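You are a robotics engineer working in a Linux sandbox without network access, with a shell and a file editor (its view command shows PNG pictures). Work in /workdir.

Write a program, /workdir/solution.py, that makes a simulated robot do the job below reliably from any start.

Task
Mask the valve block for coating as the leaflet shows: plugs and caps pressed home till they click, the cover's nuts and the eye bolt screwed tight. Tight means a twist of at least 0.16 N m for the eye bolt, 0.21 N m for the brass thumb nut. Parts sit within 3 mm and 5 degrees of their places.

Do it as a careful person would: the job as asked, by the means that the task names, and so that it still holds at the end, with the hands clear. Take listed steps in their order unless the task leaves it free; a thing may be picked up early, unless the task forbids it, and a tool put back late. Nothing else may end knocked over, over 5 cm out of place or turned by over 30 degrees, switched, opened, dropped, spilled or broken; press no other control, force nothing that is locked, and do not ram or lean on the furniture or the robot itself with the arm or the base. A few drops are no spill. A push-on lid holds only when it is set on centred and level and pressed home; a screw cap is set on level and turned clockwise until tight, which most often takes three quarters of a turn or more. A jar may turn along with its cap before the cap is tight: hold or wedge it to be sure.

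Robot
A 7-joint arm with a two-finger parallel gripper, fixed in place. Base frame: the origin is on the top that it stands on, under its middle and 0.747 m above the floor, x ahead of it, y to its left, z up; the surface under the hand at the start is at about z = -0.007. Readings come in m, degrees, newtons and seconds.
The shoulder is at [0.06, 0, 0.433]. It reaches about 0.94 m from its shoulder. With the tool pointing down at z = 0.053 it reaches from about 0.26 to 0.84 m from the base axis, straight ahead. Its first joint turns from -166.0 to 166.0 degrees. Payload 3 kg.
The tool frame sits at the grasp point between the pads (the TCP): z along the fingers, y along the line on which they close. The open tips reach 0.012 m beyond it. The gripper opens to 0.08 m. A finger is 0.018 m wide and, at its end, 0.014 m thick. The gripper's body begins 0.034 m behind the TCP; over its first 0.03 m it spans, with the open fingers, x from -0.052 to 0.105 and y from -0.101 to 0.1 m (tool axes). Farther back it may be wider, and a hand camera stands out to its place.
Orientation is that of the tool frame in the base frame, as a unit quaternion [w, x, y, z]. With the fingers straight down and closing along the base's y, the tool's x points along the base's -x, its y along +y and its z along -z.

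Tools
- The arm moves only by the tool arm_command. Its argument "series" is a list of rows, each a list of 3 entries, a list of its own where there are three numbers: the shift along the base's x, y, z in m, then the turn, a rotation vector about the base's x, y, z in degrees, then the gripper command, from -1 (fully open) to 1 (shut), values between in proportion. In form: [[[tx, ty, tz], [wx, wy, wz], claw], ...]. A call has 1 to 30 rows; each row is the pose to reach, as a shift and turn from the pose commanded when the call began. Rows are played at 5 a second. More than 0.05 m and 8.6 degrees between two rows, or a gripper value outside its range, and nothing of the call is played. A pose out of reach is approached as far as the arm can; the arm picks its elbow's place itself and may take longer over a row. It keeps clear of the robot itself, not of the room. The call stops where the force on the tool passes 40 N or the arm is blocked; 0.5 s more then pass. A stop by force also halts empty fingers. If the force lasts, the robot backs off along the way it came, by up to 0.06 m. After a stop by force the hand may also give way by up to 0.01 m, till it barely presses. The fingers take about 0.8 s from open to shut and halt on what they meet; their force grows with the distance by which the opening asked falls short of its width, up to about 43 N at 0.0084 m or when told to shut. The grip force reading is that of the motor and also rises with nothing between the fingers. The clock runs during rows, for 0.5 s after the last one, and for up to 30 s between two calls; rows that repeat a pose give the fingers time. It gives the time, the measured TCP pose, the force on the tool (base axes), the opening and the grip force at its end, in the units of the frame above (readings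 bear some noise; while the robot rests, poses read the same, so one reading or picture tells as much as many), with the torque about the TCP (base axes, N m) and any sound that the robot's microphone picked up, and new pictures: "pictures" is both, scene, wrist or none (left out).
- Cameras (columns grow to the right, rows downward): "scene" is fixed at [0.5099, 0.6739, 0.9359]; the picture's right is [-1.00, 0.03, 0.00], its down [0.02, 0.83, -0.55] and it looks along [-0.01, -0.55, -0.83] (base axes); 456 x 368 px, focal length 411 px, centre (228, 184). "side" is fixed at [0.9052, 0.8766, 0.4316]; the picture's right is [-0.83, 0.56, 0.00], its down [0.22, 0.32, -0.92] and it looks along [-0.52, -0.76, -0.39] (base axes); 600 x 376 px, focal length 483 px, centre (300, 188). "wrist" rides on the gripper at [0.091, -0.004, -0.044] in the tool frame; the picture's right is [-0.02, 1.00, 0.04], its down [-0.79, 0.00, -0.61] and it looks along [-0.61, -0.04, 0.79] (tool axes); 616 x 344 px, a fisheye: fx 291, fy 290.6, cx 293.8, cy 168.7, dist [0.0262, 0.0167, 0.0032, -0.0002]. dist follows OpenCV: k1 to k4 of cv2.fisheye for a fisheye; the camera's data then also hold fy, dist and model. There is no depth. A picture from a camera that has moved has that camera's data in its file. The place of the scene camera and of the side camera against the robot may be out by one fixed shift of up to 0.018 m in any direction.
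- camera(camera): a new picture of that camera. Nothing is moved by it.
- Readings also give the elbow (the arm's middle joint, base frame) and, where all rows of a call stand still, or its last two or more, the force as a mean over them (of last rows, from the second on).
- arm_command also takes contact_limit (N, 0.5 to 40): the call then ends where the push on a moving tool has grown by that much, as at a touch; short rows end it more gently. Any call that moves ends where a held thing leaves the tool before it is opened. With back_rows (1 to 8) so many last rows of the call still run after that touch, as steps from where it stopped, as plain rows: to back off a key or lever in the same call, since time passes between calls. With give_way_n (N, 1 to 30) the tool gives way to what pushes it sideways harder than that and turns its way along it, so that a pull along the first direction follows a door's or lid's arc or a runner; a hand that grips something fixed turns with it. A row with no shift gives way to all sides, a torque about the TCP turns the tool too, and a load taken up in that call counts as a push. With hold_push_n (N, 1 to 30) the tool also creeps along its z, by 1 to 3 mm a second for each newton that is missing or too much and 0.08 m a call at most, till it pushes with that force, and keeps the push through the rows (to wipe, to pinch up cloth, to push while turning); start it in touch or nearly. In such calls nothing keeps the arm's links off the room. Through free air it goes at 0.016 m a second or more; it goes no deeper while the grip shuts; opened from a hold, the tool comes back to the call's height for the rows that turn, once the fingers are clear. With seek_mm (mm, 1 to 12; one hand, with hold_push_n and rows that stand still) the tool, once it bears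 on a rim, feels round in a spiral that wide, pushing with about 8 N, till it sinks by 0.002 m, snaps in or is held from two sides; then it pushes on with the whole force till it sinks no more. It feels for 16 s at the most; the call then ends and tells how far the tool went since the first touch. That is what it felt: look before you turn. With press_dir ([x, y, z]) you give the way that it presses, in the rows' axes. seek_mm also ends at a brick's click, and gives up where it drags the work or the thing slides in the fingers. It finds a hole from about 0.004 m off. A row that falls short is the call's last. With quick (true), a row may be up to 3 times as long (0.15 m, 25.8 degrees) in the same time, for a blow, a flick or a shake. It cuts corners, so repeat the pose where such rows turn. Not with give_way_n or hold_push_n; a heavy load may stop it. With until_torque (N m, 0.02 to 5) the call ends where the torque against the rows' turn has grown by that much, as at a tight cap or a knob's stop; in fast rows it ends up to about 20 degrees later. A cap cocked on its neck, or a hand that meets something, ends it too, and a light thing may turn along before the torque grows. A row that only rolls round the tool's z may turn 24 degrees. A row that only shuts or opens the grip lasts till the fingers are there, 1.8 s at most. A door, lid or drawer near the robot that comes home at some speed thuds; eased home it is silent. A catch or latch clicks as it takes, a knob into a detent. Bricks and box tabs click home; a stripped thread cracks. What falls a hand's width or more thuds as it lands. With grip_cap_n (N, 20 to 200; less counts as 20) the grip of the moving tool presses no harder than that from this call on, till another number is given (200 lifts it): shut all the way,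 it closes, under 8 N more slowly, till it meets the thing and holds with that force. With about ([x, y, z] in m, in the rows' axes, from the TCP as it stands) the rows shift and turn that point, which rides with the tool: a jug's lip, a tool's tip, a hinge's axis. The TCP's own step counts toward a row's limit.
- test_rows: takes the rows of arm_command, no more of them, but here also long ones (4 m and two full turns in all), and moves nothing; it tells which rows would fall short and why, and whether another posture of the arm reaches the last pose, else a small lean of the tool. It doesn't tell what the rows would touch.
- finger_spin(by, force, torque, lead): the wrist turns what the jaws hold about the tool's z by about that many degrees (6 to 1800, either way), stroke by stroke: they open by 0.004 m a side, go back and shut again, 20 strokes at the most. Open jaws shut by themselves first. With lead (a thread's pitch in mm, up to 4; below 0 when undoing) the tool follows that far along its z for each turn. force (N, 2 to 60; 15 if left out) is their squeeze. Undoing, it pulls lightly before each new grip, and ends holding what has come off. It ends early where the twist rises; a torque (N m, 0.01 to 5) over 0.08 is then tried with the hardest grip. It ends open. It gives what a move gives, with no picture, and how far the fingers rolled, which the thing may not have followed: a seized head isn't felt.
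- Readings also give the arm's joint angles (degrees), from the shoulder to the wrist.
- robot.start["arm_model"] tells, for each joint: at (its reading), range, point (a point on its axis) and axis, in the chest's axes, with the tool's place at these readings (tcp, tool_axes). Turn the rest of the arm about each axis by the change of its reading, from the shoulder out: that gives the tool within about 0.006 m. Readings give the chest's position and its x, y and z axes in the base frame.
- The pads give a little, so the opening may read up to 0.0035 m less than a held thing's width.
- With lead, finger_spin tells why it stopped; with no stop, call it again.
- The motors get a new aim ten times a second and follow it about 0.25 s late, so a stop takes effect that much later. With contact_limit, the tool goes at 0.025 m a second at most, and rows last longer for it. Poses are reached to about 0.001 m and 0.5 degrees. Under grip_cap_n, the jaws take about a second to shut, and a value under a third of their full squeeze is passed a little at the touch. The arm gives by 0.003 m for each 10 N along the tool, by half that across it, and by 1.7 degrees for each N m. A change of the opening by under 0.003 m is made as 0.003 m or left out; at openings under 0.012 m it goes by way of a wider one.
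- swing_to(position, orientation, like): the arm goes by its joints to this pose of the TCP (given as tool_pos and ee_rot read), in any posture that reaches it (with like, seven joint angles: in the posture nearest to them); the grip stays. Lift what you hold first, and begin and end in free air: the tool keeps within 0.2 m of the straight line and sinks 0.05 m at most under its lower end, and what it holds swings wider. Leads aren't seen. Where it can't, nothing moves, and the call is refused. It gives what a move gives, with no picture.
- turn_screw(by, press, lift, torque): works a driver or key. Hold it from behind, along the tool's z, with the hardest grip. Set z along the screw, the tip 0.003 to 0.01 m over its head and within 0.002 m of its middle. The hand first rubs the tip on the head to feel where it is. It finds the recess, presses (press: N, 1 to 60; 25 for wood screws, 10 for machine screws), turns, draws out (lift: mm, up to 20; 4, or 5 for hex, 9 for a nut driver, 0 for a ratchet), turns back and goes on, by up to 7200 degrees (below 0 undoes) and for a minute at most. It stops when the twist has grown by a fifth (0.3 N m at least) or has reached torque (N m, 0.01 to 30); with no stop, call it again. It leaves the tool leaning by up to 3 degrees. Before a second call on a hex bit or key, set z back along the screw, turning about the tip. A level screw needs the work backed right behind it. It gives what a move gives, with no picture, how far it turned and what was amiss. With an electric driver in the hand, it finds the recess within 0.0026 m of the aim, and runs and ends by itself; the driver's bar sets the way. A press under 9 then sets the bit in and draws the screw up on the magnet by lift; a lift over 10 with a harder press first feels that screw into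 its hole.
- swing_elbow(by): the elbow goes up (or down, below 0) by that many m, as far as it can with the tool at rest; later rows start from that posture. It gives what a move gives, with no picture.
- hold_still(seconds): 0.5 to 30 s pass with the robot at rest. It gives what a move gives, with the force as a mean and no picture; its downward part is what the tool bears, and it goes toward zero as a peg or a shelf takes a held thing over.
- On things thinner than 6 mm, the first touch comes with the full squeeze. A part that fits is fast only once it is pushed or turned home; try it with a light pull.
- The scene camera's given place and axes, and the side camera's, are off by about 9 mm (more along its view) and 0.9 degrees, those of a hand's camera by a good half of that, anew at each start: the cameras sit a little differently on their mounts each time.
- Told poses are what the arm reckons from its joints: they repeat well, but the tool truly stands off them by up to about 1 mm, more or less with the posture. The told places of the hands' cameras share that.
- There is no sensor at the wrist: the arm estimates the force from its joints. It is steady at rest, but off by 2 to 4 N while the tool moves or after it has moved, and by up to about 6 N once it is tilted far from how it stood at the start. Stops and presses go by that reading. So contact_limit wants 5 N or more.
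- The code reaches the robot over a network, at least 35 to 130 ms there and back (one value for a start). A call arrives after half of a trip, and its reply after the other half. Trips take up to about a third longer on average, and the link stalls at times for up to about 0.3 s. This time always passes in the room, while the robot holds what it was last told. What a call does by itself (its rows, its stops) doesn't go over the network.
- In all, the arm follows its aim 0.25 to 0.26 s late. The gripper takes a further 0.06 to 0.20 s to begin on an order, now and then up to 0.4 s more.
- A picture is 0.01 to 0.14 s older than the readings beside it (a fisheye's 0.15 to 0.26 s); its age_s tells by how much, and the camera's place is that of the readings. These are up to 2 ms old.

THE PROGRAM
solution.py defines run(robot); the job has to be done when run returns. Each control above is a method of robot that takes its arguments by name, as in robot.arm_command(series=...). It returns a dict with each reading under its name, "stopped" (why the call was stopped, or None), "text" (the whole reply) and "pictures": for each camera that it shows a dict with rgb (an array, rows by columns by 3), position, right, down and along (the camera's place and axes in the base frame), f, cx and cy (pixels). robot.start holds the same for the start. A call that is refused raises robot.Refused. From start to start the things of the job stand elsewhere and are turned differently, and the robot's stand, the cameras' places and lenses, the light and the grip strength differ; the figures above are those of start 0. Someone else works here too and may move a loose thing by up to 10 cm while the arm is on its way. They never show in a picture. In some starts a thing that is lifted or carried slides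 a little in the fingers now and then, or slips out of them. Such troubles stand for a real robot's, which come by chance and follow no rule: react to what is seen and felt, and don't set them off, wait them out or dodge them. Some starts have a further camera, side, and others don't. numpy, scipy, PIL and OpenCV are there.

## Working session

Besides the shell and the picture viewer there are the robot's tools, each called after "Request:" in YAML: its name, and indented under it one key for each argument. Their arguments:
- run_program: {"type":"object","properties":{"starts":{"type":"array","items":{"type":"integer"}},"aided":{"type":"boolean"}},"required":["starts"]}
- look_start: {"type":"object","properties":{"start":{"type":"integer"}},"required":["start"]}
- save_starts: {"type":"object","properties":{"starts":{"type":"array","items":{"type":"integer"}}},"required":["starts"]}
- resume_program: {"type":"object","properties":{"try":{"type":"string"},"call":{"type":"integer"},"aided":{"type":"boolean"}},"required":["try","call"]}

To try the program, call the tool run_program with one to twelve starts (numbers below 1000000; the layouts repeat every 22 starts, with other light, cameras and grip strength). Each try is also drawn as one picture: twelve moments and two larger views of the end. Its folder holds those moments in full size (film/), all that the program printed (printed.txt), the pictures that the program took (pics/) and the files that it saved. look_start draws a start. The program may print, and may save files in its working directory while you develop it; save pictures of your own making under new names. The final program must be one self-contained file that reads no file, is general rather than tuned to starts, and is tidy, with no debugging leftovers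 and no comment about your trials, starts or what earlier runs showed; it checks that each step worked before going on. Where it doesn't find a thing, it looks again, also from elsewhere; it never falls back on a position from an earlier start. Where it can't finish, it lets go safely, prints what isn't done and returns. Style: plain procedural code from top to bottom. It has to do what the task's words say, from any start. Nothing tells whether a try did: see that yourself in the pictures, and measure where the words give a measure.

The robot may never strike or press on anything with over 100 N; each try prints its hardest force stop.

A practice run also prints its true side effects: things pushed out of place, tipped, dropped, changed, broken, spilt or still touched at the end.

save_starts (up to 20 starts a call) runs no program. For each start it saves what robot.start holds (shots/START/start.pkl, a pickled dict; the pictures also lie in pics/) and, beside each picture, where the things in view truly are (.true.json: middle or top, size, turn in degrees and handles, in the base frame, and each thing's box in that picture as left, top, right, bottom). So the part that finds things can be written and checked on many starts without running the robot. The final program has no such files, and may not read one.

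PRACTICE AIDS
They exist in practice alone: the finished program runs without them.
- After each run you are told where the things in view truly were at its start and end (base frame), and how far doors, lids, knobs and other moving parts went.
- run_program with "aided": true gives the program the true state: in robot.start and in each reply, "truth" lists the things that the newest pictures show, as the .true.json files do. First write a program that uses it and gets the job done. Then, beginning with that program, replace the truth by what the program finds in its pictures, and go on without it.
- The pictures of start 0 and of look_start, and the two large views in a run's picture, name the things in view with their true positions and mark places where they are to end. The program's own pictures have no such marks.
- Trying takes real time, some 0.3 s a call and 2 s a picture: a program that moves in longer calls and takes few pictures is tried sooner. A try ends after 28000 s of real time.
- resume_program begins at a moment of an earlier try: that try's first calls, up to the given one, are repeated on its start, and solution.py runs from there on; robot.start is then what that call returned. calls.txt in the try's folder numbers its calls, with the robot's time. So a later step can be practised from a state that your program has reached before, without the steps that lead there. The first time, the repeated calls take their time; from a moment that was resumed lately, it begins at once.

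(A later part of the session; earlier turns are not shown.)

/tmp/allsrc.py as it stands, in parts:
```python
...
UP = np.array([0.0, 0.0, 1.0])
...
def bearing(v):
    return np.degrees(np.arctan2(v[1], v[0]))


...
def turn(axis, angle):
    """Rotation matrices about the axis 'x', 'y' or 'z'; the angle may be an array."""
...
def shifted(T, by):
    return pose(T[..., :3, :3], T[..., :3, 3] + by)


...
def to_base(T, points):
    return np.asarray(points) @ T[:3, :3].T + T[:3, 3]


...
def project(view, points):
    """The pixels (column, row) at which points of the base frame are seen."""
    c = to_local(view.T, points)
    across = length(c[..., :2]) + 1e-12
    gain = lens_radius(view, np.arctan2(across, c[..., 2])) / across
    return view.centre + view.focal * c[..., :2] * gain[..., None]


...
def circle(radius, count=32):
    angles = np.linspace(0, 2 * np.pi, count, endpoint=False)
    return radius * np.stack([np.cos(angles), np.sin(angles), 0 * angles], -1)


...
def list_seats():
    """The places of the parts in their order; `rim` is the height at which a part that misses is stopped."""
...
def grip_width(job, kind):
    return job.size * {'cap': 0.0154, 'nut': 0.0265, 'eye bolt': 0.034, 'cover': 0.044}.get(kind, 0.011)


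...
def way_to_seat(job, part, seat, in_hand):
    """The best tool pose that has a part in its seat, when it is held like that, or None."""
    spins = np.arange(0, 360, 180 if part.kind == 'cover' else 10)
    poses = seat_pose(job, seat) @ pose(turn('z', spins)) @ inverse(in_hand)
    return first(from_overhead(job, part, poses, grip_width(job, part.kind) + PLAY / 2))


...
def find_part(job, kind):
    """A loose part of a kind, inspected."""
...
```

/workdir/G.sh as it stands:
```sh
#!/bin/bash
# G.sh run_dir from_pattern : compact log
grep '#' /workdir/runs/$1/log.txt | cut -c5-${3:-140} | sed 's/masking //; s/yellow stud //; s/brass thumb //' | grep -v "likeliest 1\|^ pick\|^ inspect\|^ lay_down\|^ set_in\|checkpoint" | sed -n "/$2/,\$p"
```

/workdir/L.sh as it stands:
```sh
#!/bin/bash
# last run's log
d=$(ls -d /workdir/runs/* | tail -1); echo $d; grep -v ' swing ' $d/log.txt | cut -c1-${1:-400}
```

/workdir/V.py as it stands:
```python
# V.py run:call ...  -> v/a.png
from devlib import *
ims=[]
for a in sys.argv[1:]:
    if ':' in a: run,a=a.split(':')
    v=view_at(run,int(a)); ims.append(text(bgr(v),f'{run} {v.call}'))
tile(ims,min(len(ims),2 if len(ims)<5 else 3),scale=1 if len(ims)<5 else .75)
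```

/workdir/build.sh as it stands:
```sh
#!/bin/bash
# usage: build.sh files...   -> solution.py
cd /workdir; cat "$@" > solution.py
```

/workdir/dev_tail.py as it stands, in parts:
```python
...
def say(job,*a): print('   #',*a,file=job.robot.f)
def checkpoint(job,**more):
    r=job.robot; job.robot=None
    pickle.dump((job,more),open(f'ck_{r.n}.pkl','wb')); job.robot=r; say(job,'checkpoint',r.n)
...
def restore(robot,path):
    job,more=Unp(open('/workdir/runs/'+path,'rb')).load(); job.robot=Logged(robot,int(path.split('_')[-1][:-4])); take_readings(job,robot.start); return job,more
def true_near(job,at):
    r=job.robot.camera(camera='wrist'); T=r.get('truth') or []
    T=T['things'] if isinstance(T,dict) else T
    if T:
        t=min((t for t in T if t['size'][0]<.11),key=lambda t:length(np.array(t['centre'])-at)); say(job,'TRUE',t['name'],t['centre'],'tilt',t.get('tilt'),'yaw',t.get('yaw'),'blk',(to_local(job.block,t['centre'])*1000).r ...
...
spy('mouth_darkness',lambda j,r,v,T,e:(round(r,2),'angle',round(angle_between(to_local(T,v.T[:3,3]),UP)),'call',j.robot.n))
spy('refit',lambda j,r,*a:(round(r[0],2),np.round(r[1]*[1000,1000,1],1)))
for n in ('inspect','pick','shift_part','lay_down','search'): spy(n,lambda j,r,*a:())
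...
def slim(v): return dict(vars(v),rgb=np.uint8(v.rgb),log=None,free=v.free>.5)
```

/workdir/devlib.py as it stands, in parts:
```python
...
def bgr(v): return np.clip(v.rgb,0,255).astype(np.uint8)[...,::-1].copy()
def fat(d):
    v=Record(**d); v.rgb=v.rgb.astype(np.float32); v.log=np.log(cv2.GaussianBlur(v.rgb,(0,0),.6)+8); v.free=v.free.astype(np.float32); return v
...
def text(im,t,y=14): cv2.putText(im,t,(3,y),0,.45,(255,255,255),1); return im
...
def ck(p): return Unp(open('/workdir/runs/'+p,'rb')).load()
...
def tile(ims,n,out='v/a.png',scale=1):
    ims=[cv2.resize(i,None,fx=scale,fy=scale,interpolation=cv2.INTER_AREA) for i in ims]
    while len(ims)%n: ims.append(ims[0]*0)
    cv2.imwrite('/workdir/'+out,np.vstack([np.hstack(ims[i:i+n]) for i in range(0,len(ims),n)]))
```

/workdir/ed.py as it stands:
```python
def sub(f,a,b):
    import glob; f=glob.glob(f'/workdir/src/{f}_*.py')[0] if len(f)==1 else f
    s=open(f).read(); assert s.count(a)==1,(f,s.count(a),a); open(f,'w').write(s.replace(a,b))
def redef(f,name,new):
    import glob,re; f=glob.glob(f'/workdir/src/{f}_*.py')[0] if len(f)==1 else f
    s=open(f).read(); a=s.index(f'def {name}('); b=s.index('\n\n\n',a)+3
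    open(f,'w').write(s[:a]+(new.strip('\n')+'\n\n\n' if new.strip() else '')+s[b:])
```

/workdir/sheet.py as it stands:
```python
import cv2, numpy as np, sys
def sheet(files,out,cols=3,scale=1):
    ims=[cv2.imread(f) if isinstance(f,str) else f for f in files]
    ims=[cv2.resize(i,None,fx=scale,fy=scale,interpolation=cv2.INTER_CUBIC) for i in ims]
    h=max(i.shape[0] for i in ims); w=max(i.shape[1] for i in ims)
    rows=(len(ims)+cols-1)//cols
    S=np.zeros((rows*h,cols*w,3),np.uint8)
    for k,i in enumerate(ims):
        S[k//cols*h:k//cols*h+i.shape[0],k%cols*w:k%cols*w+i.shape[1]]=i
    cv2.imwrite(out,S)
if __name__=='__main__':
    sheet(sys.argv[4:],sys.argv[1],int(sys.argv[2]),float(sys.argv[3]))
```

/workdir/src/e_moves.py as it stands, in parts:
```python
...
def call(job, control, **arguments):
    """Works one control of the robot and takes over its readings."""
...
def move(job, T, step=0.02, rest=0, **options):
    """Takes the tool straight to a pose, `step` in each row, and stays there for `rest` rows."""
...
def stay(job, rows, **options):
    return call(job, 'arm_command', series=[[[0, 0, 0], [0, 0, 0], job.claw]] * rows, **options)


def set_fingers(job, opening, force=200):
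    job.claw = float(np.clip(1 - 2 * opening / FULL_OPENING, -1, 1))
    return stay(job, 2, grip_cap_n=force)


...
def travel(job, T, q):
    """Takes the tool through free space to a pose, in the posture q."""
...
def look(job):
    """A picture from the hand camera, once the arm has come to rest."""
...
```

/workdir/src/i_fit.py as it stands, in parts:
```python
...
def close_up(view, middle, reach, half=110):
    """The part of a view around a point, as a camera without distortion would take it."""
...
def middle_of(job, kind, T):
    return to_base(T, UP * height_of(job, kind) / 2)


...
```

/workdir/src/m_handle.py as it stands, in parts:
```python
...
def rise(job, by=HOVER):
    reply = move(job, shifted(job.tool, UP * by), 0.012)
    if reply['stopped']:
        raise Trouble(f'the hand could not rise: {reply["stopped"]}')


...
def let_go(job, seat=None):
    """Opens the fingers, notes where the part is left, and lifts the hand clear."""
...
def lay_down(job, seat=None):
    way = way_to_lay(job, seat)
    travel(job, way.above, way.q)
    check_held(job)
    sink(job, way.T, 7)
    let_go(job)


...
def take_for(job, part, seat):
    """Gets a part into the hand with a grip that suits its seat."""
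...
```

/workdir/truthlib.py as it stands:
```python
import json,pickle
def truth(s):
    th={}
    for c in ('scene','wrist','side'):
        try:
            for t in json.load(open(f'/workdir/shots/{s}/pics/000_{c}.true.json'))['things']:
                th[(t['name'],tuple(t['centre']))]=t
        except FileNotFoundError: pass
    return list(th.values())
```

Request:
resume_program:
  try: "027_start0"
  call: 40
  aided: true

```text
start 0: the program crashed; ended at 46 s after 0 calls; force stops 0; side effects: none; picture: runs/028_start0/film.png
truly, at the start (base frame, m): flange cover middle [0.372, 0.278, -0.001], turned -148.0 degrees; red masking plug middle [0.263, 0.058, 0.006], turned -105.0 degrees; red masking plug middle [0.301, 0.184, 0.006], turned -90.0 degrees; blue masking plug middle [0.396, -0.001, 0.002], turned -71.0 degrees; blue masking plug middle [0.535, -0.034, 0.002], turned 147.0 degrees; blue masking plug middle [0.257, -0.032, 0.002], turned 137.0 degrees; green masking plug middle [0.401, -0.2, 0.001], turned -160.0 degrees; green masking plug middle [0.237, -0.189, 0.0], turned -33.0 degrees; yellow stud cap middle [0.352, -0.276, 0.001], turned -134.0 degrees; yellow stud cap middle [0.814, 0.333, 0.001], turned 55.0 degrees; yellow stud cap middle [0.497, 0.243, 0.001], turned 54.0 degrees; yellow stud cap middle [0.478, 0.362, 0.001], turned 35.0 degrees; brass thumb nut middle [0.381, 0.076, 0.002], turned 30.0 degrees; brass thumb nut middle [0.197, -0.25, 0.002], turned 51.0 degrees; eye bolt middle [0.473, -0.091, 0.001], turned 8.0 degrees; valve block middle [0.551, 0.147, 0.027], turned -120.0 degrees
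truly, at the end (base frame, m): flange cover middle [0.372, 0.278, -0.001], turned -148.0 degrees; red masking plug middle [0.263, 0.058, 0.006], turned -105.0 degrees; red masking plug middle [0.301, 0.184, 0.006], turned -90.0 degrees; blue masking plug middle [0.396, -0.001, 0.002], turned -71.0 degrees; blue masking plug middle [0.535, -0.034, 0.002], turned 147.0 degrees; blue masking plug middle [0.257, -0.032, 0.002], turned 137.0 degrees; green masking plug middle [0.401, -0.2, 0.001], turned -160.0 degrees; green masking plug middle [0.237, -0.189, 0.0], turned -33.0 degrees; yellow stud cap middle [0.352, -0.276, 0.001], turned -134.0 degrees; yellow stud cap middle [0.814, 0.333, 0.001], turned 55.0 degrees; yellow stud cap middle [0.497, 0.243, 0.001], turned 54.0 degrees; yellow stud cap middle [0.478, 0.362, 0.001], turned 35.0 degrees; brass thumb nut middle [0.381, 0.076, 0.002], turned 30.0 degrees; brass thumb nut middle [0.197, -0.25, 0.002], turned 51.0 degrees; eye bolt middle [0.473, -0.091, 0.001], turned 8.0 degrees; valve block middle [0.551, 0.147, 0.027], turned -120.0 degrees
Traceback (most recent call last):
  File "solution.py", line 1765, in run
    job,m=restore(robot,'027_start0/ck_40.pkl'); seats=list_seats(); D=[]
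          ~~~~~~~^^^^^^^^^^^^^^^^^^^^^^^^^^^^^^
  File "solution.py", line 1740, in restore
    job,more=Unp(open('/workdir/runs/'+path,'rb')).load(); job.robot=Logged(robot,int(path.split('_')[-1][:-4])); take_readings(job,robot.start); return job,more
                 ~~~~^^^^^^^^^^^^^^^^^^^^^^^^^^^^
FileNotFoundError: [Errno 2] No such file or directory: '/workdir/runs/027_start0/ck_40.pkl'
```

```bash
cd /workdir; ./L.sh | grep "TEST\|TROUBLE\|left the\|grip_cap" | cut -c1-200 | sed 's/arm_c.*M / /'
```

```text
grep: /workdir/runs/028_start0/log.txt: No such file or directory
```

```bash
cd /workdir && sed -i 's/ck_40/ck_39/' m2.py && sed -i "s/spy('refit',lambda j,r,\*a:(round(r\[0\],2)/spy('refit',lambda j,r,*a:(r[0] and round(r[0],2)/" dev_tail.py && ./build.sh src/*.py dev_tail.py m2.py
```

```text
(no output)
```

Request:
resume_program:
  try: "027_start0"
  call: 39
  aided: true

```text
start 0: the program crashed; ended at 119 s after 56 calls; force stops 0; side effects: mk cap3 is still touched; picture: runs/029_start0/film.png
truly, at the start (base frame, m): flange cover middle [0.372, 0.278, -0.001], turned -148.0 degrees; red masking plug middle [0.263, 0.058, 0.006], turned -105.0 degrees; red masking plug middle [0.301, 0.184, 0.006], turned -90.0 degrees; blue masking plug middle [0.396, -0.001, 0.002], turned -71.0 degrees; blue masking plug middle [0.535, -0.034, 0.002], turned 147.0 degrees; blue masking plug middle [0.257, -0.032, 0.002], turned 137.0 degrees; green masking plug middle [0.401, -0.2, 0.001], turned -160.0 degrees; green masking plug middle [0.237, -0.189, 0.0], turned -33.0 degrees; yellow stud cap middle [0.352, -0.276, 0.001], turned -134.0 degrees; yellow stud cap middle [0.814, 0.333, 0.001], turned 55.0 degrees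; yellow stud cap middle [0.497, 0.243, 0.001], turned 54.0 degrees; yellow stud cap middle [0.478, 0.362, 0.001], turned 35.0 degrees; brass thumb nut middle [0.381, 0.076, 0.002], turned 30.0 degrees; brass thumb nut middle [0.197, -0.25, 0.002], turned 51.0 degrees; eye bolt middle [0.473, -0.091, 0.001], turned 8.0 degrees; valve block middle [0.551, 0.147, 0.027], turned -120.0 degrees
truly, at the end (base frame, m): flange cover middle [0.372, 0.278, -0.001], turned -148.0 degrees; red masking plug middle [0.263, 0.058, 0.006], turned -105.0 degrees; red masking plug middle [0.301, 0.184, 0.006], turned -90.0 degrees; blue masking plug middle [0.396, -0.001, 0.002], turned -71.0 degrees; blue masking plug middle [0.535, -0.034, 0.002], turned 147.0 degrees; blue masking plug middle [0.257, -0.032, 0.002], turned 137.0 degrees; green masking plug middle [0.401, -0.2, 0.001], turned -160.0 degrees; yellow stud cap middle [0.352, -0.276, 0.001], turned -134.0 degrees; yellow stud cap middle [0.814, 0.333, 0.001], turned 55.0 degrees; yellow stud cap middle [0.51, 0.154, 0.064], turned 68.0 degrees; yellow stud cap middle [0.478, 0.362, 0.001], turned 35.0 degrees; brass thumb nut middle [0.381, 0.076, 0.002], turned 30.0 degrees; brass thumb nut middle [0.197, -0.25, 0.002], turned 51.0 degrees; eye bolt middle [0.473, -0.091, 0.001], turned 8.0 degrees; valve block middle [0.551, 0.147, 0.027], turned -120.0 degrees; leaflet middle [0.751, -0.063, 0.119], turned -136.0 degrees
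Traceback (most recent call last):
  File "solution.py", line 1776, in run
    say(job,'TEST',r,d,'at',e.round(1),'moved',err.round(1),t['tilt'],job.opening,job.squeeze,job.robot.last['wrist_force'])
                                                                                              ~~~~~~~~~~~~~~^^^^^^^^^^^^^^^
KeyError: 'wrist_force'
```

```bash
cd /workdir; ./L.sh | grep "TEST\|TROUBLE\|left the\|grip_cap" | cut -c1-200 | sed 's/arm_c.*M / /'
```

```text
49 56.9  0.13 o 0.0236 0.1
56 67.2  0.04 o 0.0184 0.0
57 68.4  0.03 o 0.0138 0.9
58 69.5  0.02 o 0.0178 0.0
59 70.5  0.04 o 0.0133 2.3 stopped in row 2: the held thing left the tool; the commanded pose
65 82.3  0.03 o 0.0223 0.1
75 93.8  0.03 o 0.0313 0.0
82 104.7  0.36 o 0.0183 0.0
83 106.1  0.35 o 0.013 4.8
```

```bash
cd /workdir && sed -i "s/,job.robot.last\['wrist_force'\]//" m2.py && ./build.sh src/*.py dev_tail.py m2.py
```

```text
(no output)
```

Request:
resume_program:
  try: "027_start0"
  call: 39
  aided: true

```text
start 0: the program ran to its end; ended at 260 s after 236 calls; force stops 0; side effects: none; picture: runs/030_start0/film.png
truly, at the start (base frame, m): flange cover middle [0.372, 0.278, -0.001], turned -148.0 degrees; red masking plug middle [0.263, 0.058, 0.006], turned -105.0 degrees; red masking plug middle [0.301, 0.184, 0.006], turned -90.0 degrees; blue masking plug middle [0.396, -0.001, 0.002], turned -71.0 degrees; blue masking plug middle [0.535, -0.034, 0.002], turned 147.0 degrees; blue masking plug middle [0.257, -0.032, 0.002], turned 137.0 degrees; green masking plug middle [0.401, -0.2, 0.001], turned -160.0 degrees; green masking plug middle [0.237, -0.189, 0.0], turned -33.0 degrees; yellow stud cap middle [0.352, -0.276, 0.001], turned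 -134.0 degrees; yellow stud cap middle [0.814, 0.333, 0.001], turned 55.0 degrees; yellow stud cap middle [0.497, 0.243, 0.001], turned 54.0 degrees; yellow stud cap middle [0.478, 0.362, 0.001], turned 35.0 degrees; brass thumb nut middle [0.381, 0.076, 0.002], turned 30.0 degrees; brass thumb nut middle [0.197, -0.25, 0.002], turned 51.0 degrees; eye bolt middle [0.473, -0.091, 0.001], turned 8.0 degrees; valve block middle [0.551, 0.147, 0.027], turned -120.0 degrees
truly, at the end (base frame, m): flange cover middle [0.372, 0.278, -0.001], turned -148.0 degrees; red masking plug middle [0.263, 0.058, 0.006], turned -105.0 degrees; red masking plug middle [0.301, 0.184, 0.006], turned -90.0 degrees; blue masking plug middle [0.396, -0.001, 0.002], turned -71.0 degrees; blue masking plug middle [0.535, -0.034, 0.002], turned 147.0 degrees; blue masking plug middle [0.257, -0.032, 0.002], turned 137.0 degrees; green masking plug middle [0.401, -0.2, 0.001], turned -160.0 degrees; yellow stud cap middle [0.352, -0.276, 0.001], turned -134.0 degrees; yellow stud cap middle [0.814, 0.333, 0.001], turned 55.0 degrees; yellow stud cap middle [0.42, 0.154, 0.001], turned -112.0 degrees; yellow stud cap middle [0.478, 0.362, 0.001], turned 35.0 degrees; brass thumb nut middle [0.381, 0.076, 0.002], turned 30.0 degrees; brass thumb nut middle [0.197, -0.25, 0.002], turned 51.0 degrees; eye bolt middle [0.473, -0.091, 0.001], turned 8.0 degrees; valve block middle [0.55, 0.147, 0.027], turned -120.0 degrees; plug holder middle [0.328, -0.096, 0.004], turned -127.0 degrees
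```

```bash
cd /workdir; ./L.sh | grep "TEST\|TROUBLE\|left the\|grip_cap" | cut -c1-200 | sed 's/arm_c.*0.0, / /;s/)}.*M / /'
```

```text
49 57.1  0.42 0.17 o 0.0236 0.1
56 64.8  0.54 0.07 o 0.0184 0.0
57 65.9  0.65 0.08 o 0.0139 2.0 stopped in row 2: the held thing left the tool; the commanded pose 
62 76.3  0.43 0.27 o 0.0229 0.1
70 85.1  -1.1] M -0.03 o 0.031 0.1
77 93.8  0.54 0.26 o 0.018 0.1
78 94.9  0.65 0.26 o 0.0122 7.5
   # TEST 0 (1, 0) at [ 0.2 -1.  -0.7] moved [-0.2 -0.1  0.3] 1 0.0122 7.4
   # TEST 0.0008 (1, 0) at [ 0.9 -0.2 -4.2] moved [-0.9  0.   0.7] 2 0.0139 43.1
   # TEST 0.0008 (-1, 0) at [-0.8 -0.5 -0.8] moved [-0.2  0.3  1.3] 2 0.0141 43.4
   # TEST 0.0014 (1, 0) at [ 1.4 -0.1 -3.7] moved [-0.4 -0.1  1.3] 2 0.0141 42.9
   # TEST 0.0014 (-1, 0) at [-1.4 -0.6 -0.6] moved [-0.6  0.4  1.1] 2 0.0139 43.5
   # TEST 0.002 (1, 0) at [ 1.6 -0.2 -3.8] moved [-0.6 -0.1  1.3] 2 0.0139 43.1
   # TEST 0.002 (-1, 0) at [-1.4  0.7 -0.7] moved [-0.6  0.1  1.2] 2 0.0139 42.8
   # TEST 0.0026 (1, 0) at [ 3.2 -0.3 -1.1] moved [-1.2  0.1  0.6] 3 0.0139 42.6
   # TEST 0.0026 (-1, 0) at [-2.9 -1.4 -0.9] moved [-0.1  0.2  1.4] 2 0.0139 43.2
168 165.7  0.43 0.23 o 0.0229 0.0
176 177.6  0.22 0.24 o 0.031 0.0
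183 187.2  0.54 0.05 o 0.018 0.1
184 188.3  0.65 0.04 o 0.012 6.7
   # TEST 0 (0, 1) at [ 0.6 -0.2 -3.8] moved [-0.5 -0.  -0.7] 1 0.0141 43.0
   # TEST 0.0008 (0, 1) at [-0.4  0.4 -3.7] moved [-0.5 -0.4 -0.8] 0 0.0141 43.3
   # TEST 0.0008 (0, -1) at [ 0.6 -1.3  0.5] moved [ 0.3 -0.1 -1. ] 1 0.0141 42.5
   # TEST 0.0014 (0, 1) at [ 0.2  1.  -2.9] moved [ 0.  -0.2 -0.6] 0 0.0141 43.4
   # TEST 0.0014 (0, -1) at [ 0.6 -1.5  0.6] moved [ 0.2 -0.9 -1.2] 1 0.0141 43.4
   # TEST 0.002 (0, 1) at [ 0.   0.9 -3.2] moved [ 0.3 -0.1 -0.3] 0 0.0139 43.1
   # TEST 0.002 (0, -1) at [ 0.2 -2.4  0.6] moved [ 0.5  0.1 -1.1] 0 0.0141 42.4
   # TEST 0.0026 (0, 1) at [0.7 2.9 0.4] moved [ 0.  -0.1 -1. ] 0 0.0139 42.5
   # TEST 0.0026 (0, -1) at [ 0.8 -3.4  0.5] moved [-0.2  0.  -1.1] 0 0.0141 43.1
274 259.1  0.43 0.18 o 0.0229 0.0
```

```bash
cd /workdir && grep -v '#' runs/030_start0/log.txt | awk '($1>=76 && $1<=112)|| ($1>=184 && $1<=197)' | cut -c1-190 | sed "s/arm_c {'rows'://"
```

```text
76 92.6 arm_c {'contact_limit': 9, 'rows': (7, [-0.3, -0.8, -25.5], 0.5, 0.22)} [0.5545, 0.3462, 0.0086] F [-1.3, 1.5, -0.9] M 0.31 o 0.031 0.2
77 93.8 arm_c {'grip_cap_n': 200, 'rows': (2, [0, 0, 0], 0.0, 0.54)} [0.5544, 0.3464, 0.0086] F [-1.2, 1.9, -0.4] M 0.26 o 0.018 0.1
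78 94.9 arm_c {'grip_cap_n': 200, 'rows': (2, [0, 0, 0], 0.0, 0.65)} [0.5544, 0.3465, 0.0088] F [-1.1, 2.1, 0.0] M 0.26 o 0.0122 7.5
79 96.2  (4, [0.0, 0.0, 40.0], 0.0, 0.65)} [0.5541, 0.3457, 0.0486] F [-1.9, 2.0, -0.4] M 0.28 o 0.0122 7.6
80 99.5 swing {'q': [32, 54, 7, 91, -30, 77, -104], 'dq': 1, 'err': 0.1} [0.5329, 0.2746, 0.0864] F [-2.0, 0.9, 1.1] M 0.29 o 0.0122 7.4
81 102.4 swing {'q': [29, 42, 10, 110, -48, 77, -199], 'dq': 1, 'err': 0.7} [0.5093, 0.2122, 0.1292] F [-2.4, 0.9, 0.8] M 0.25 o 0.0122 7.7
82 103.2 swing {'q': [27, 45, 8, 112, -51, 73, -198], 'dq': 1, 'err': 0.2} [0.5087, 0.1626, 0.0946] F [-0.9, 2.8, 2.4] M 0.35 o 0.0122 7.7
83 104.2  (2, [0.1, 0.1, -20.4], 0.3, 0.65)} [0.5087, 0.1627, 0.0737] F [0.1, 2.9, 1.2] M 0.11 o 0.0122 7.6
84 104.9  (1, [0.1, 0.0, -0.5], 0.3, 0.65)} [0.5084, 0.1628, 0.0737] F [-0.6, 3.7, 1.3] M 0.14 o 0.0122 7.3
87 107.4  (4, [0.3, 0.0, -6.0], 0.2, 0.65)} [0.5097, 0.1628, 0.0705] F [-2.8, 2.0, 10.9] M 0.26 o 0.0122 7.4
91 109.2  (1, [0.0, 0.0, 6.5], 0.0, 0.65)} [0.5086, 0.1631, 0.0734] F [-2.0, 3.1, 1.7] M 0.27 o 0.0122 7.4
92 110.0  (1, [0.2, 0.4, 0.8], 0.6, 0.65)} [0.5096, 0.1626, 0.0748] F [-2.1, 3.0, 0.7] M 0.34 o 0.0122 7.3
93 110.7  (1, [-0.8, 0.9, -1.6], 0.3, 0.65)} [0.5087, 0.1641, 0.0734] F [-2.0, 2.7, 1.2] M 0.38 o 0.0122 6.8
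96 113.0  (3, [0.1, -0.5, -5.7], 0.2, 0.65)} [0.5092, 0.1643, 0.0695] F [-3.1, 5.1, 6.7] M 0.32 o 0.0133 13.0
100 114.8  (1, [0.0, 0.0, 6.5], 0.0, 0.65)} [0.5088, 0.1634, 0.0741] F [-2.3, 2.0, 1.5] M 0.22 o 0.0141 43.1
101 115.6  (1, [0.0, -1.5, 0.1], 0.1, 0.65)} [0.5088, 0.1625, 0.074] F [-2.5, 2.1, 1.9] M 0.22 o 0.0141 42.9
102 116.3  (1, [0.0, -0.6, -0.8], 0.1, 0.65)} [0.5088, 0.1609, 0.073] F [-2.6, 1.7, 1.5] M 0.25 o 0.0141 42.7
105 118.6  (3, [0.0, 0.6, -5.9], 0.5, 0.65)} [0.5091, 0.1618, 0.0704] F [-4.5, -0.3, 12.1] M 0.3 o 0.0141 42.5
109 120.5  (1, [0.0, 0.0, 6.5], 0.0, 0.65)} [0.5092, 0.1622, 0.0736] F [-2.3, 2.3, 1.4] M 0.28 o 0.0141 42.9
110 121.2  (1, [-0.4, 1.9, 0.6], 0.1, 0.65)} [0.5082, 0.1644, 0.0748] F [-0.9, 2.7, 1.6] M 0.2 o 0.0141 43.1
111 121.9  (1, [0.6, -0.3, -1.6], 0.1, 0.65)} [0.5089, 0.164, 0.0731] F [-1.0, 2.7, 1.1] M 0.28 o 0.0141 43.1
184 188.3 arm_c {'grip_cap_n': 200, 'rows': (2, [0, 0, 0], 0.0, 0.65)} [0.4107, 0.1579, 0.0088] F [-0.2, 0.9, -0.1] M 0.04 o 0.012 6.7
185 189.7  (4, [0.0, 0.0, 40.0], 0.0, 0.65)} [0.4103, 0.1583, 0.0486] F [-1.0, 0.8, 0.6] M -0.01 o 0.0122 7.4
186 191.1 swing {'q': [23, 26, 2, 132, -115, 29, -19], 'dq': 0, 'err': 0.4} [0.5416, 0.2086, 0.1493] F [-1.1, 0.0, 1.2] M -0.03 o 0.0122 7.0
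187 193.9 swing {'q': [25, 31, 2, 133, -91, 44, -105], 'dq': 1, 'err': 0.7} [0.5258, 0.1459, 0.1155] F [-0.8, 1.4, 0.1] M 0.15 o 0.0122 7.2
188 196.6 swing {'q': [24, 35, 4, 133, -67, 61, -192], 'dq': 1, 'err': 0.4} [0.4585, 0.078, 0.0941] F [-1.6, 1.5, 1.1] M 0.3 o 0.0122 8.0
189 197.6  (2, [-0.1, -0.2, -20.0], 0.2, 0.65)} [0.4582, 0.0777, 0.074] F [-1.3, 0.6, 1.2] M 0.29 o 0.0133 13.3
190 198.8  (1, [0.2, 0.1, -0.9], 0.1, 0.65)} [0.4582, 0.0776, 0.074] F [-1.6, 0.7, 1.3] M 0.32 o 0.0141 43.1
193 201.2  (4, [0.2, 0.2, -6.4], 0.4, 0.65)} [0.4585, 0.0784, 0.0673] F [-3.1, 2.3, 3.8] M 0.14 o 0.0141 43.0
197 203.1  (1, [0.0, 0.0, 6.5], 0.0, 0.65)} [0.4583, 0.0779, 0.073] F [-0.3, 1.6, 1.6] M 0.13 o 0.0141 43.0
```

```bash
cd /workdir && cat > t11.py <<'EOF'
from devlib import *
f=sorted(glob.glob('runs/030_start0/ck_*'))[0]; j,m=ck(f[5:]); ims=[]
for i in (0,1,2,9,10,11):
    a,b,T,r,d=m['D'][i]
    for v in (a,b):
        v=fat(v); c=close_up(v,T[:3,3],.02,130); im=bgr(c); im=np.uint8(np.clip(im*1.6,0,255))
        s=list_seats()[8 if i<9 else 10]
        for p in project(c,to_base(j.block,j.size*(circle(.004,12)+[s.at[0],s.at[1],s.rim]))): cv2.circle(im,(int(p[0]),int(p[1])),1,(0,255,0),-1)
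        ims.append(text(im[::-1,::-1].copy(),f'{r} {d}'))
tile(ims,6)
EOF
python3 t11.py
```

```text
(no output)
```

View /workdir/v/a.png

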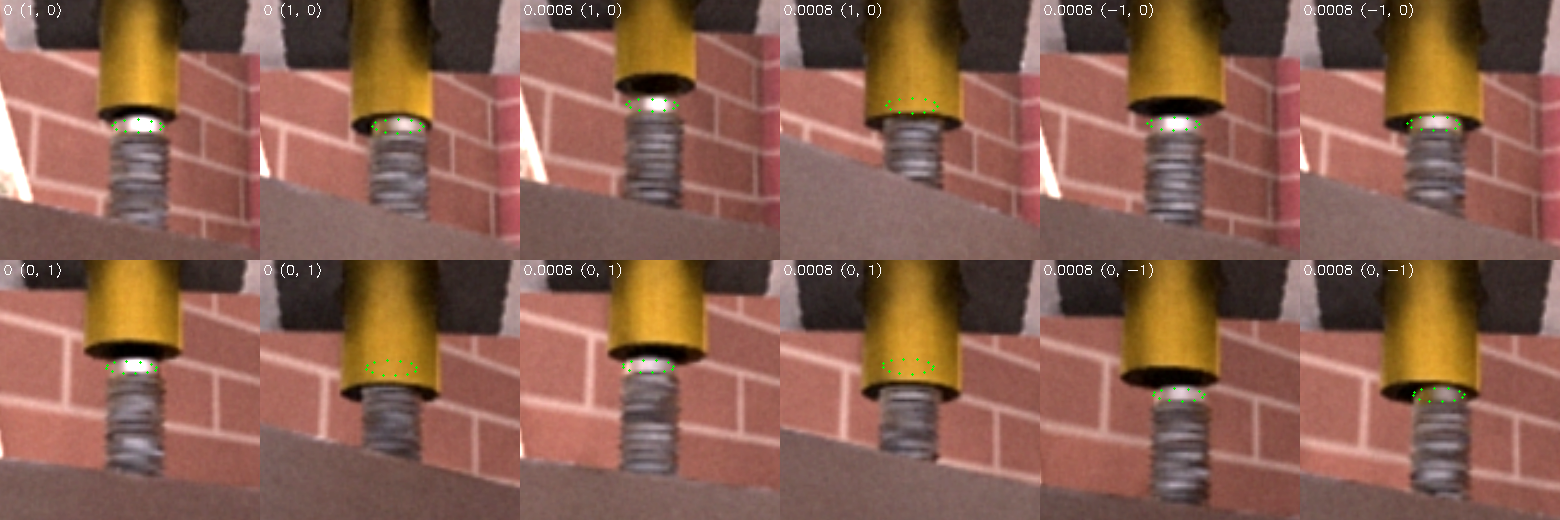

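```bash
cd /workdir
cat > m2.py <<'EOF'
def grip(job,kind): set_fingers(job,0,20); stay(job,2)
def run(robot):
    job,m=restore(robot,'027_start0/ck_39.pkl'); seats=list_seats(); D=[]
    for seat,offs in ((seats[8],[(0,0),(2.5,0),(-2.5,0)]),(seats[10],[(0,2.5),(0,0)]),(seats[7],[(-2,-2),(3,2)])):
        part=find_part(job,'cap'); take_for(job,part,seat)
        way=way_to_seat(job,part,seat,job.in_hand); travel(job,way.above,way.q)
        S=turn('z',bearing(way.T[:,0])); depth=job.size*(seat.rim-seat.at[2])
        def rep(s):
            e=(job.tool-shifted(way.T,UP*depth))[:3,3]@S*1000; t=true_near(job,job.tool[:3,3])
            err=(t['centre']-middle_of(job,'cap',job.tool@job.in_hand))@S*1000
            say(job,'TEST',s,d,'at',e.round(1),'moved',err.round(1),t['tilt'],job.opening,job.squeeze); return e
        for d in offs:
            G=shifted(way.T,S@np.r_[d,0]/1000+UP*depth)
            move(job,shifted(G,UP*.003)); rep('above')
            move(job,shifted(G,-UP*.002),.002); rep('push')
            stay(job,5,hold_push_n=8,seek_mm=5,press_dir=[0,0,-1]); rep('seek')
            if d!=offs[-1]: move(job,shifted(job.tool,UP*(G[2,3]+.006-job.tool[2,3])),.005,contact_limit=15)
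        let_go(job,seat); true_near(job,part.at)
EOF
./build.sh src/*.py dev_tail.py m2.py; python3 -c "import solution"
```

```text
(no output)
```

Request:
resume_program:
  try: "027_start0"
  call: 39
  aided: true

```text
start 0: the program ran to its end; ended at 406 s after 212 calls; force stops 0; side effects: none; picture: runs/031_start0/film.png
truly, at the start (base frame, m): flange cover middle [0.372, 0.278, -0.001], turned -148.0 degrees; red masking plug middle [0.263, 0.058, 0.006], turned -105.0 degrees; red masking plug middle [0.301, 0.184, 0.006], turned -90.0 degrees; blue masking plug middle [0.396, -0.001, 0.002], turned -71.0 degrees; blue masking plug middle [0.535, -0.034, 0.002], turned 147.0 degrees; blue masking plug middle [0.257, -0.032, 0.002], turned 137.0 degrees; green masking plug middle [0.401, -0.2, 0.001], turned -160.0 degrees; green masking plug middle [0.237, -0.189, 0.0], turned -33.0 degrees; yellow stud cap middle [0.352, -0.276, 0.001], turned -134.0 degrees; yellow stud cap middle [0.814, 0.333, 0.001], turned 55.0 degrees; yellow stud cap middle [0.497, 0.243, 0.001], turned 54.0 degrees; yellow stud cap middle [0.478, 0.362, 0.001], turned 35.0 degrees; brass thumb nut middle [0.381, 0.076, 0.002], turned 30.0 degrees; brass thumb nut middle [0.197, -0.25, 0.002], turned 51.0 degrees; eye bolt middle [0.473, -0.091, 0.001], turned 8.0 degrees; valve block middle [0.551, 0.147, 0.027], turned -120.0 degrees
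truly, at the end (base frame, m): flange cover middle [0.372, 0.278, -0.001], turned -148.0 degrees; red masking plug middle [0.263, 0.058, 0.006], turned -105.0 degrees; red masking plug middle [0.301, 0.184, 0.006], turned -90.0 degrees; blue masking plug middle [0.396, -0.001, 0.002], turned -71.0 degrees; blue masking plug middle [0.535, -0.034, 0.002], turned 147.0 degrees; blue masking plug middle [0.257, -0.032, 0.002], turned 137.0 degrees; green masking plug middle [0.401, -0.2, 0.001], turned -160.0 degrees; green masking plug middle [0.237, -0.189, 0.0], turned -33.0 degrees; yellow stud cap middle [0.352, -0.276, 0.001], turned -134.0 degrees; yellow stud cap middle [0.579, 0.115, 0.046], turned 9.0 degrees; yellow stud cap middle [0.514, 0.135, 0.039], turned 13.0 degrees; yellow stud cap middle [0.468, 0.052, 0.039], turned 29.0 degrees; brass thumb nut middle [0.381, 0.076, 0.002], turned 30.0 degrees; brass thumb nut middle [0.197, -0.25, 0.002], turned 51.0 degrees; eye bolt middle [0.473, -0.091, 0.001], turned 8.0 degrees; valve block middle [0.551, 0.147, 0.027], turned -120.0 degrees
```

```bash
cd /workdir; ./L.sh 600 | grep "TEST\|TROUBLE\|left the\|seek_mm" | sed 's/arm_c.*)} / /' | cut -c1-330
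```

```text
   # TEST above (0, 0) at [ 1.  -0.1  3.4] moved [-0.  -0.  -0.8] 1 0.0095 22.1
   # TEST push (0, 0) at [-0.1 -0.4  1.2] moved [ 0.1  0.1 -0.7] 1 0.0095 22.4
88 123.9  [0.5151, 0.1623, 0.0713] F [-3.0, 6.7, 8.5] M 0.33 o 0.0095 22.2 the tool went since the first touch: [0.006, -0.0009, -0.0011]
   # TEST seek (0, 0) at [-0.7 -6.3 -0.1] moved [-0.3 -0.1 -0.3] 1 0.0095 22.2
   # TEST above (2.5, 0) at [ 2.3 -0.6  3.1] moved [-0.3  0.4 -0.5] 0 0.0095 22.4
   # TEST push (2.5, 0) at [ 2.1 -0.2 -0.1] moved [-0.1  0.   0.6] 0 0.0095 22.8
95 143.7  [0.5123, 0.1676, 0.0704] F [-4.9, 3.0, 7.7] M 0.25 o 0.0095 22.7 the tool went since the first touch: [0.0033, 0.0026, -0.0011]
   # TEST seek (2.5, 0) at [ 4.6 -3.5 -1. ] moved [0.4 0.1 0.6] 0 0.0095 22.7
   # TEST above (-2.5, 0) at [-1.5 -0.8  3.9] moved [-0.5 -0.4  0.7] 0 0.0095 22.2
   # TEST push (-2.5, 0) at [-2.5  0.  -1.1] moved [ 0.5 -0.1  0.7] 0 0.0095 22.0
102 163.8  [0.5113, 0.1553, 0.0701] F [2.0, 5.5, 8.8] M 0.39 o 0.0095 23.1 the tool went since the first touch: [0.0028, -0.0052, -0.0003]
   # TEST seek (-2.5, 0) at [-7.7 -2.5 -1.3] moved [ 0.7 -0.6  0.9] 1 0.0095 23.1
   # TEST above (0, 2.5) at [0.6 1.8 3.2] moved [-0.6 -0.  -0.6] 2 0.0095 21.6
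   # TEST push (0, 2.5) at [0.2 2.4 0.8] moved [-0.1 -0.5 -0.3] 2 0.0095 21.7
160 257.8  [0.4598, 0.0726, 0.071] F [0.1, 5.0, 6.9] M 0.59 o 0.0096 22.0 the tool went since the first touch: [0.0022, -0.0052, -0.0005]
   # TEST seek (0, 2.5) at [-5.2  0.   0.3] moved [ 0.3 -0.1 -0.7] 0 0.0096 22.0
   # TEST above (0, 0) at [-0.4 -0.3  3.2] moved [ 0.5  0.1 -0.6] 0 0.0095 21.7
   # TEST push (0, 0) at [ 0.  -0.6  0.6] moved [ 0.1 -0.6 -1. ] 1 0.0095 22.3
167 277.5  [0.4633, 0.0728, 0.0707] F [4.3, 5.2, 10.4] M 0.25 o 0.0096 22.1 the tool went since the first touch: [0.0029, -0.005, -0.0003]
   # TEST seek (0, 0) at [-5.  -3.5 -0. ] moved [ 0.  -0.7 -0.4] 0 0.0096 22.1
   # TEST above (-2, -2) at [-2.1 -2.1  2.6] moved [-0.   0.2 -1.1] 2 0.0139 23.0
   # TEST push (-2, -2) at [-1.5 -2.4  0.8] moved [ 0.3  0.1 -0.3] 2 0.0143 22.7
240 393.3  [0.5881, 0.1195, 0.062] F [-2.4, 3.2, -1.4] M 0.51 o 0.0143 21.5 the tool went since the first touch: [0.0022, 0.0035, -0.0098] stopped in row 5: it sank and bears again, or is held from two sides; the commanded pose is now the measured one
   # TEST seek (-2, -2) at [ 2.1 -0.4 -9.1] moved [-1.   0.   1.7] 5 0.0143 21.5
   # TEST above (3, 2) at [3.7 2.3 3.2] moved [-1.2  0.1  1.4] 5 0.0143 22.0
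   # TEST push (3, 2) at [ 2.9  2.6 -1. ] moved [-1.2  0.1  1.5] 6 0.0143 22.0
247 403.8  [0.5862, 0.1197, 0.0515] F [-1.2, 3.3, -0.5] M 0.55 o 0.0143 21.7 the tool went since the first touch: [-0.0011, -0.003, -0.0185] stopped in row 5: it sank and bears again, or is held from two sides; the commanded pose is now the measured one
   # TEST seek (3, 2) at [  0.5   0.7 -19.6] moved [-0.3 -0.4  2.1] 1 0.0143 21.7
```

```bash
cd /workdir && grep -v '#' runs/031_start0/log.txt | awk '($1>=222 && $1<=238)' | cut -c1-190 | sed "s/arm_c {'rows'://"; grep "'grip_cap_n': 20," runs/031_start0/log.txt | sed 's/arm_c.*M / /'
```

```text
223 357.5 arm_c {'grip_cap_n': 200, 'rows': (2, [0, 0, 0], 0.0, 0.22)} [0.4689, 0.2941, 0.0723] F [0.4, 0.6, 0.4] M 0.14 o 0.0309 0.1
224 360.0 swing {'q': [38, 46, 2, 110, -33, 51, -89], 'dq': 0, 'err': 0.5} [0.4872, 0.2976, 0.0611] F [-1.7, 1.9, -0.5] M 0.16 o 0.0309 0.0
225 362.4 swing {'q': [39, 51, 2, 101, -24, 60, -18], 'dq': 0, 'err': 0.4} [0.494, 0.3041, 0.0495] F [-1.1, 1.7, -0.5] M 0.31 o 0.0309 0.1
228 364.2  (1, [0.3, 1.2, -15.1], 0.4, 0.22)} [0.4942, 0.3058, 0.0344] F [-1.3, 1.7, 0.8] M 0.45 o 0.0309 0.0
229 366.2 arm_c {'contact_limit': 9, 'rows': (7, [0.1, -0.6, -25.1], 0.4, 0.22)} [0.4945, 0.3049, 0.0092] F [-1.6, 1.9, 0.3] M 0.36 o 0.0309 0.1
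230 368.1 arm_c {'grip_cap_n': 20, 'rows': (2, [0, 0, 0], 0.0, 1.0)} [0.4945, 0.3049, 0.0092] F [-1.6, 1.9, 0.4] M 0.35 o 0.0097 21.0
231 369.0  (2, [0, 0, 0], 0.0, 1.0)} [0.4945, 0.3049, 0.0092] F [-1.5, 1.8, 0.5] M 0.37 o 0.0096 20.4
232 370.4  (4, [0.0, 0.0, 40.0], 0.0, 1.0)} [0.4945, 0.3051, 0.0495] F [-0.2, 3.9, -0.4] M 0.16 o 0.0096 20.6
233 372.1 swing {'q': [39, 29, 3, 108, -23, 74, -22], 'dq': 0, 'err': 0.3} [0.4946, 0.3047, 0.2297] F [-2.2, 1.8, -0.4] M 0.41 o 0.0096 20.8
234 374.8 swing {'q': [26, 46, 4, 90, -18, 87, -104], 'dq': 2, 'err': 0.4} [0.5607, 0.2187, 0.1642] F [-0.9, 2.8, -1.2] M 0.38 o 0.0096 20.7
235 377.5 swing {'q': [15, 64, 3, 70, -13, 100, -188], 'dq': 2, 'err': 0.5} [0.5862, 0.1192, 0.0948] F [-2.8, 3.8, -1.9] M 0.76 o 0.0096 20.3
236 379.1  (2, [-0.8, -3.1, -20.7], 0.2, 1.0)} [0.5853, 0.116, 0.0737] F [-1.7, 3.6, -0.5] M 0.66 o 0.0139 23.0
238 380.2  (3, [0.1, 0.1, -4.6], 0.3, 1.0)} [0.586, 0.116, 0.0719] F [-3.3, 2.8, 8.4] M 0.62 o 0.0143 22.7
56 65.0  0.07 o 0.0093 17.1
78 95.7  0.27 o 0.0095 22.4
129 197.8  0.09 o 0.01 17.6
150 229.8  0.36 o 0.0095 21.7
185 297.5  0.01 o 0.0095 17.6
206 329.4  0.16 o 0.0099 17.6
230 368.1  0.35 o 0.0097 21.0
```

```bash
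cd /workdir
cat > m2.py <<'EOF'
class Done(Exception): pass
def grip(job,kind):
    def f(o,**k):
        job.claw=1-o/40; return stay(job,2,**k)
    for k in ({},dict(grip_cap_n=20),dict(grip_cap_n=200)):
        f(24,**k)
        for a in (24,18.3):
            out=[]
            for b in (14.6,14.2,13.8,13.4,13.0,14.6,14.2,13.8,13.4,13.0):
                f(a); r=f(b); stay(job,2); out.append(f"{b}:{job.opening*1000:.1f}/{job.squeeze}{'!' if r['stopped'] else ''}")
            print(k,a,*out)
    raise Done
def run(robot):
    job,m=restore(robot,'027_start0/ck_39.pkl'); seats=list_seats(); D=[]
    try: part=find_part(job,'cap'); take_for(job,part,seats[8])
    except Done: pass
EOF
./build.sh src/*.py dev_tail.py m2.py; python3 -c "import solution"
```

```text
(no output)
```

Request:
resume_program:
  try: "027_start0"
  call: 39
  aided: true

```text
start 0: the program ran to its end; ended at 264 s after 199 calls; force stops 0; side effects: mk cap3 is still touched; picture: runs/032_start0/film.png
truly, at the start (base frame, m): flange cover middle [0.372, 0.278, -0.001], turned -148.0 degrees; red masking plug middle [0.263, 0.058, 0.006], turned -105.0 degrees; red masking plug middle [0.301, 0.184, 0.006], turned -90.0 degrees; blue masking plug middle [0.396, -0.001, 0.002], turned -71.0 degrees; blue masking plug middle [0.535, -0.034, 0.002], turned 147.0 degrees; blue masking plug middle [0.257, -0.032, 0.002], turned 137.0 degrees; green masking plug middle [0.401, -0.2, 0.001], turned -160.0 degrees; green masking plug middle [0.237, -0.189, 0.0], turned -33.0 degrees; yellow stud cap middle [0.352, -0.276, 0.001], turned -134.0 degrees; yellow stud cap middle [0.814, 0.333, 0.001], turned 55.0 degrees; yellow stud cap middle [0.497, 0.243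, 0.001], turned 54.0 degrees; yellow stud cap middle [0.478, 0.362, 0.001], turned 35.0 degrees; brass thumb nut middle [0.381, 0.076, 0.002], turned 30.0 degrees; brass thumb nut middle [0.197, -0.25, 0.002], turned 51.0 degrees; eye bolt middle [0.473, -0.091, 0.001], turned 8.0 degrees; valve block middle [0.551, 0.147, 0.027], turned -120.0 degrees
truly, at the end (base frame, m): flange cover middle [0.372, 0.278, -0.001], turned -148.0 degrees; red masking plug middle [0.263, 0.058, 0.006], turned -105.0 degrees; red masking plug middle [0.301, 0.184, 0.006], turned -90.0 degrees; blue masking plug middle [0.396, -0.001, 0.002], turned -71.0 degrees; blue masking plug middle [0.535, -0.034, 0.002], turned 147.0 degrees; blue masking plug middle [0.257, -0.032, 0.002], turned 137.0 degrees; green masking plug middle [0.401, -0.2, 0.001], turned -160.0 degrees; yellow stud cap middle [0.814, 0.333, 0.001], turned 55.0 degrees; yellow stud cap middle [0.501, 0.245, 0.001], turned -36.0 degrees; yellow stud cap middle [0.478, 0.362, 0.001], turned 35.0 degrees; brass thumb nut middle [0.381, 0.076, 0.002], turned 30.0 degrees; brass thumb nut middle [0.197, -0.25, 0.002], turned 51.0 degrees; eye bolt middle [0.473, -0.091, 0.001], turned 8.0 degrees; valve block middle [0.551, 0.147, 0.027], turned -120.0 degrees; plug holder middle [0.328, -0.096, 0.004], turned -127.0 degrees; leaflet middle [0.751, -0.063, 0.119], turned -136.0 degrees
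{} 24 14.6:14.7/1.0 14.2:14.1/2.0 13.8:12.7/4.8 13.4:12.7/4.0 13.0:13.5/2.8 14.6:14.7/0.9 14.2:14.1/1.9 13.8:12.9/4.5 13.4:13.7/2.9 13.0:13.3/2.8
{} 18.3 14.6:14.5/0.6 14.2:12.9/4.0 13.8:14.9/0.3 13.4:13.7/2.8 13.0:13.3/3.3 14.6:14.5/1.1 14.2:12.9/3.3 13.8:14.9/0.1 13.4:12.7/4.3 13.0:13.3/2.6
{'grip_cap_n': 20} 24 14.6:16.3/0.1 14.2:14.1/1.7 13.8:14.1/1.7 13.4:13.7/2.7 13.0:13.3/3.0 14.6:13.9/2.0 14.2:13.8/2.4 13.8:13.5/3.2 13.4:13.9/2.8 13.0:13.7/3.5
{'grip_cap_n': 20} 18.3 14.6:14.9/0.9 14.2:14.3/1.6 13.8:12.9/4.3 13.4:13.7/3.0 13.0:13.0/4.6! 14.6:13.0/3.9 14.2:14.4/1.6 13.8:13.9/1.6 13.4:13.7/2.9 13.0:13.0/3.9!
{'grip_cap_n': 200} 24 14.6:13.0/3.7 14.2:14.4/1.3 13.8:13.9/2.4 13.4:13.7/3.1 13.0:13.3/3.2 14.6:14.7/1.3 14.2:14.1/1.8 13.8:12.9/4.9 13.4:13.7/3.5 13.0:13.3/3.5
{'grip_cap_n': 200} 18.3 14.6:14.5/1.3 14.2:13.0/3.9 13.8:12.7/4.8 13.4:12.7/5.0 13.0:13.3/3.4 14.6:14.7/1.7 14.2:14.1/2.3 13.8:12.9/4.5 13.4:13.7/2.8 13.0:13.3/3.5
```

```bash
cd /workdir && cat > e_.py <<'EOF'
from ed import *
redef('m','grip','''
def grip(job, kind):
    """Shuts the fingers gently. A soft cap has to stay round, so it is gripped anew till it is barely squeezed."""
    if kind != 'cap':
        set_fingers(job, 0, 20)
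        return
    width = grip_width(job, kind)
    for attempt in range(10):
        if attempt:
            set_fingers(job, width + 0.006)
        set_fingers(job, width - 0.0011 - 0.0002 * (attempt % 3))
        stay(job, 1)
        if job.squeeze > 1.2 and job.opening > width - 0.0016 - 0.0001 * attempt:
            return
''')
EOF
python3 e_.py; cat > m2.py <<'EOF'
def run(robot):
    job,m=restore(robot,'027_start0/ck_39.pkl'); seats=list_seats(); D=[]
    for seat,dirs in ((seats[8],[(1,0)]),(seats[10],[(-1,0)]),(seats[7],[(0,1),(0,-1)]),(seats[9],[(-1,0),(1,0)])):
        part=find_part(job,'cap'); take_for(job,part,seat)
        way=way_to_seat(job,part,seat,job.in_hand); travel(job,way.above,way.q)
        S=turn('z',bearing(way.T[:,0])); depth=job.size*(seat.rim-seat.at[2])
        def rep(s):
            e=(job.tool-shifted(way.T,UP*depth))[:3,3]@S*1000; t=true_near(job,job.tool[:3,3])
            err=(t['centre']-middle_of(job,'cap',job.tool@job.in_hand))@S*1000
            return f"{s} at {e.round(1)} moved {err.round(1)} {t['tilt']} {job.opening} {job.squeeze}",err
        for d in [(0,0)]+[np.array(d)*r for r in (1,1.6,2.2,2.8) for d in dirs]:
            G=shifted(way.T,S@np.r_[d,0]/1000+UP*depth)
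            move(job,shifted(G,UP*.008)); move(job,shifted(G,UP*.003),.003); a=look(job); s,e0=rep('above')
            move(job,shifted(G,-UP*.006),.002); b=look(job); t,e=rep('push'); say(job,'TEST',d,s,t); D.append((slim(a),slim(b),job.tool@job.in_hand,0,d))
            if e[2]-e0[2]>3: break
            rise(job,.014)
        rise(job,.03); lay_down(job); part.failures=1
    checkpoint(job,D=D)
EOF
./build.sh src/*.py dev_tail.py m2.py; python3 -c "import solution"
```

```text
(no output)
```

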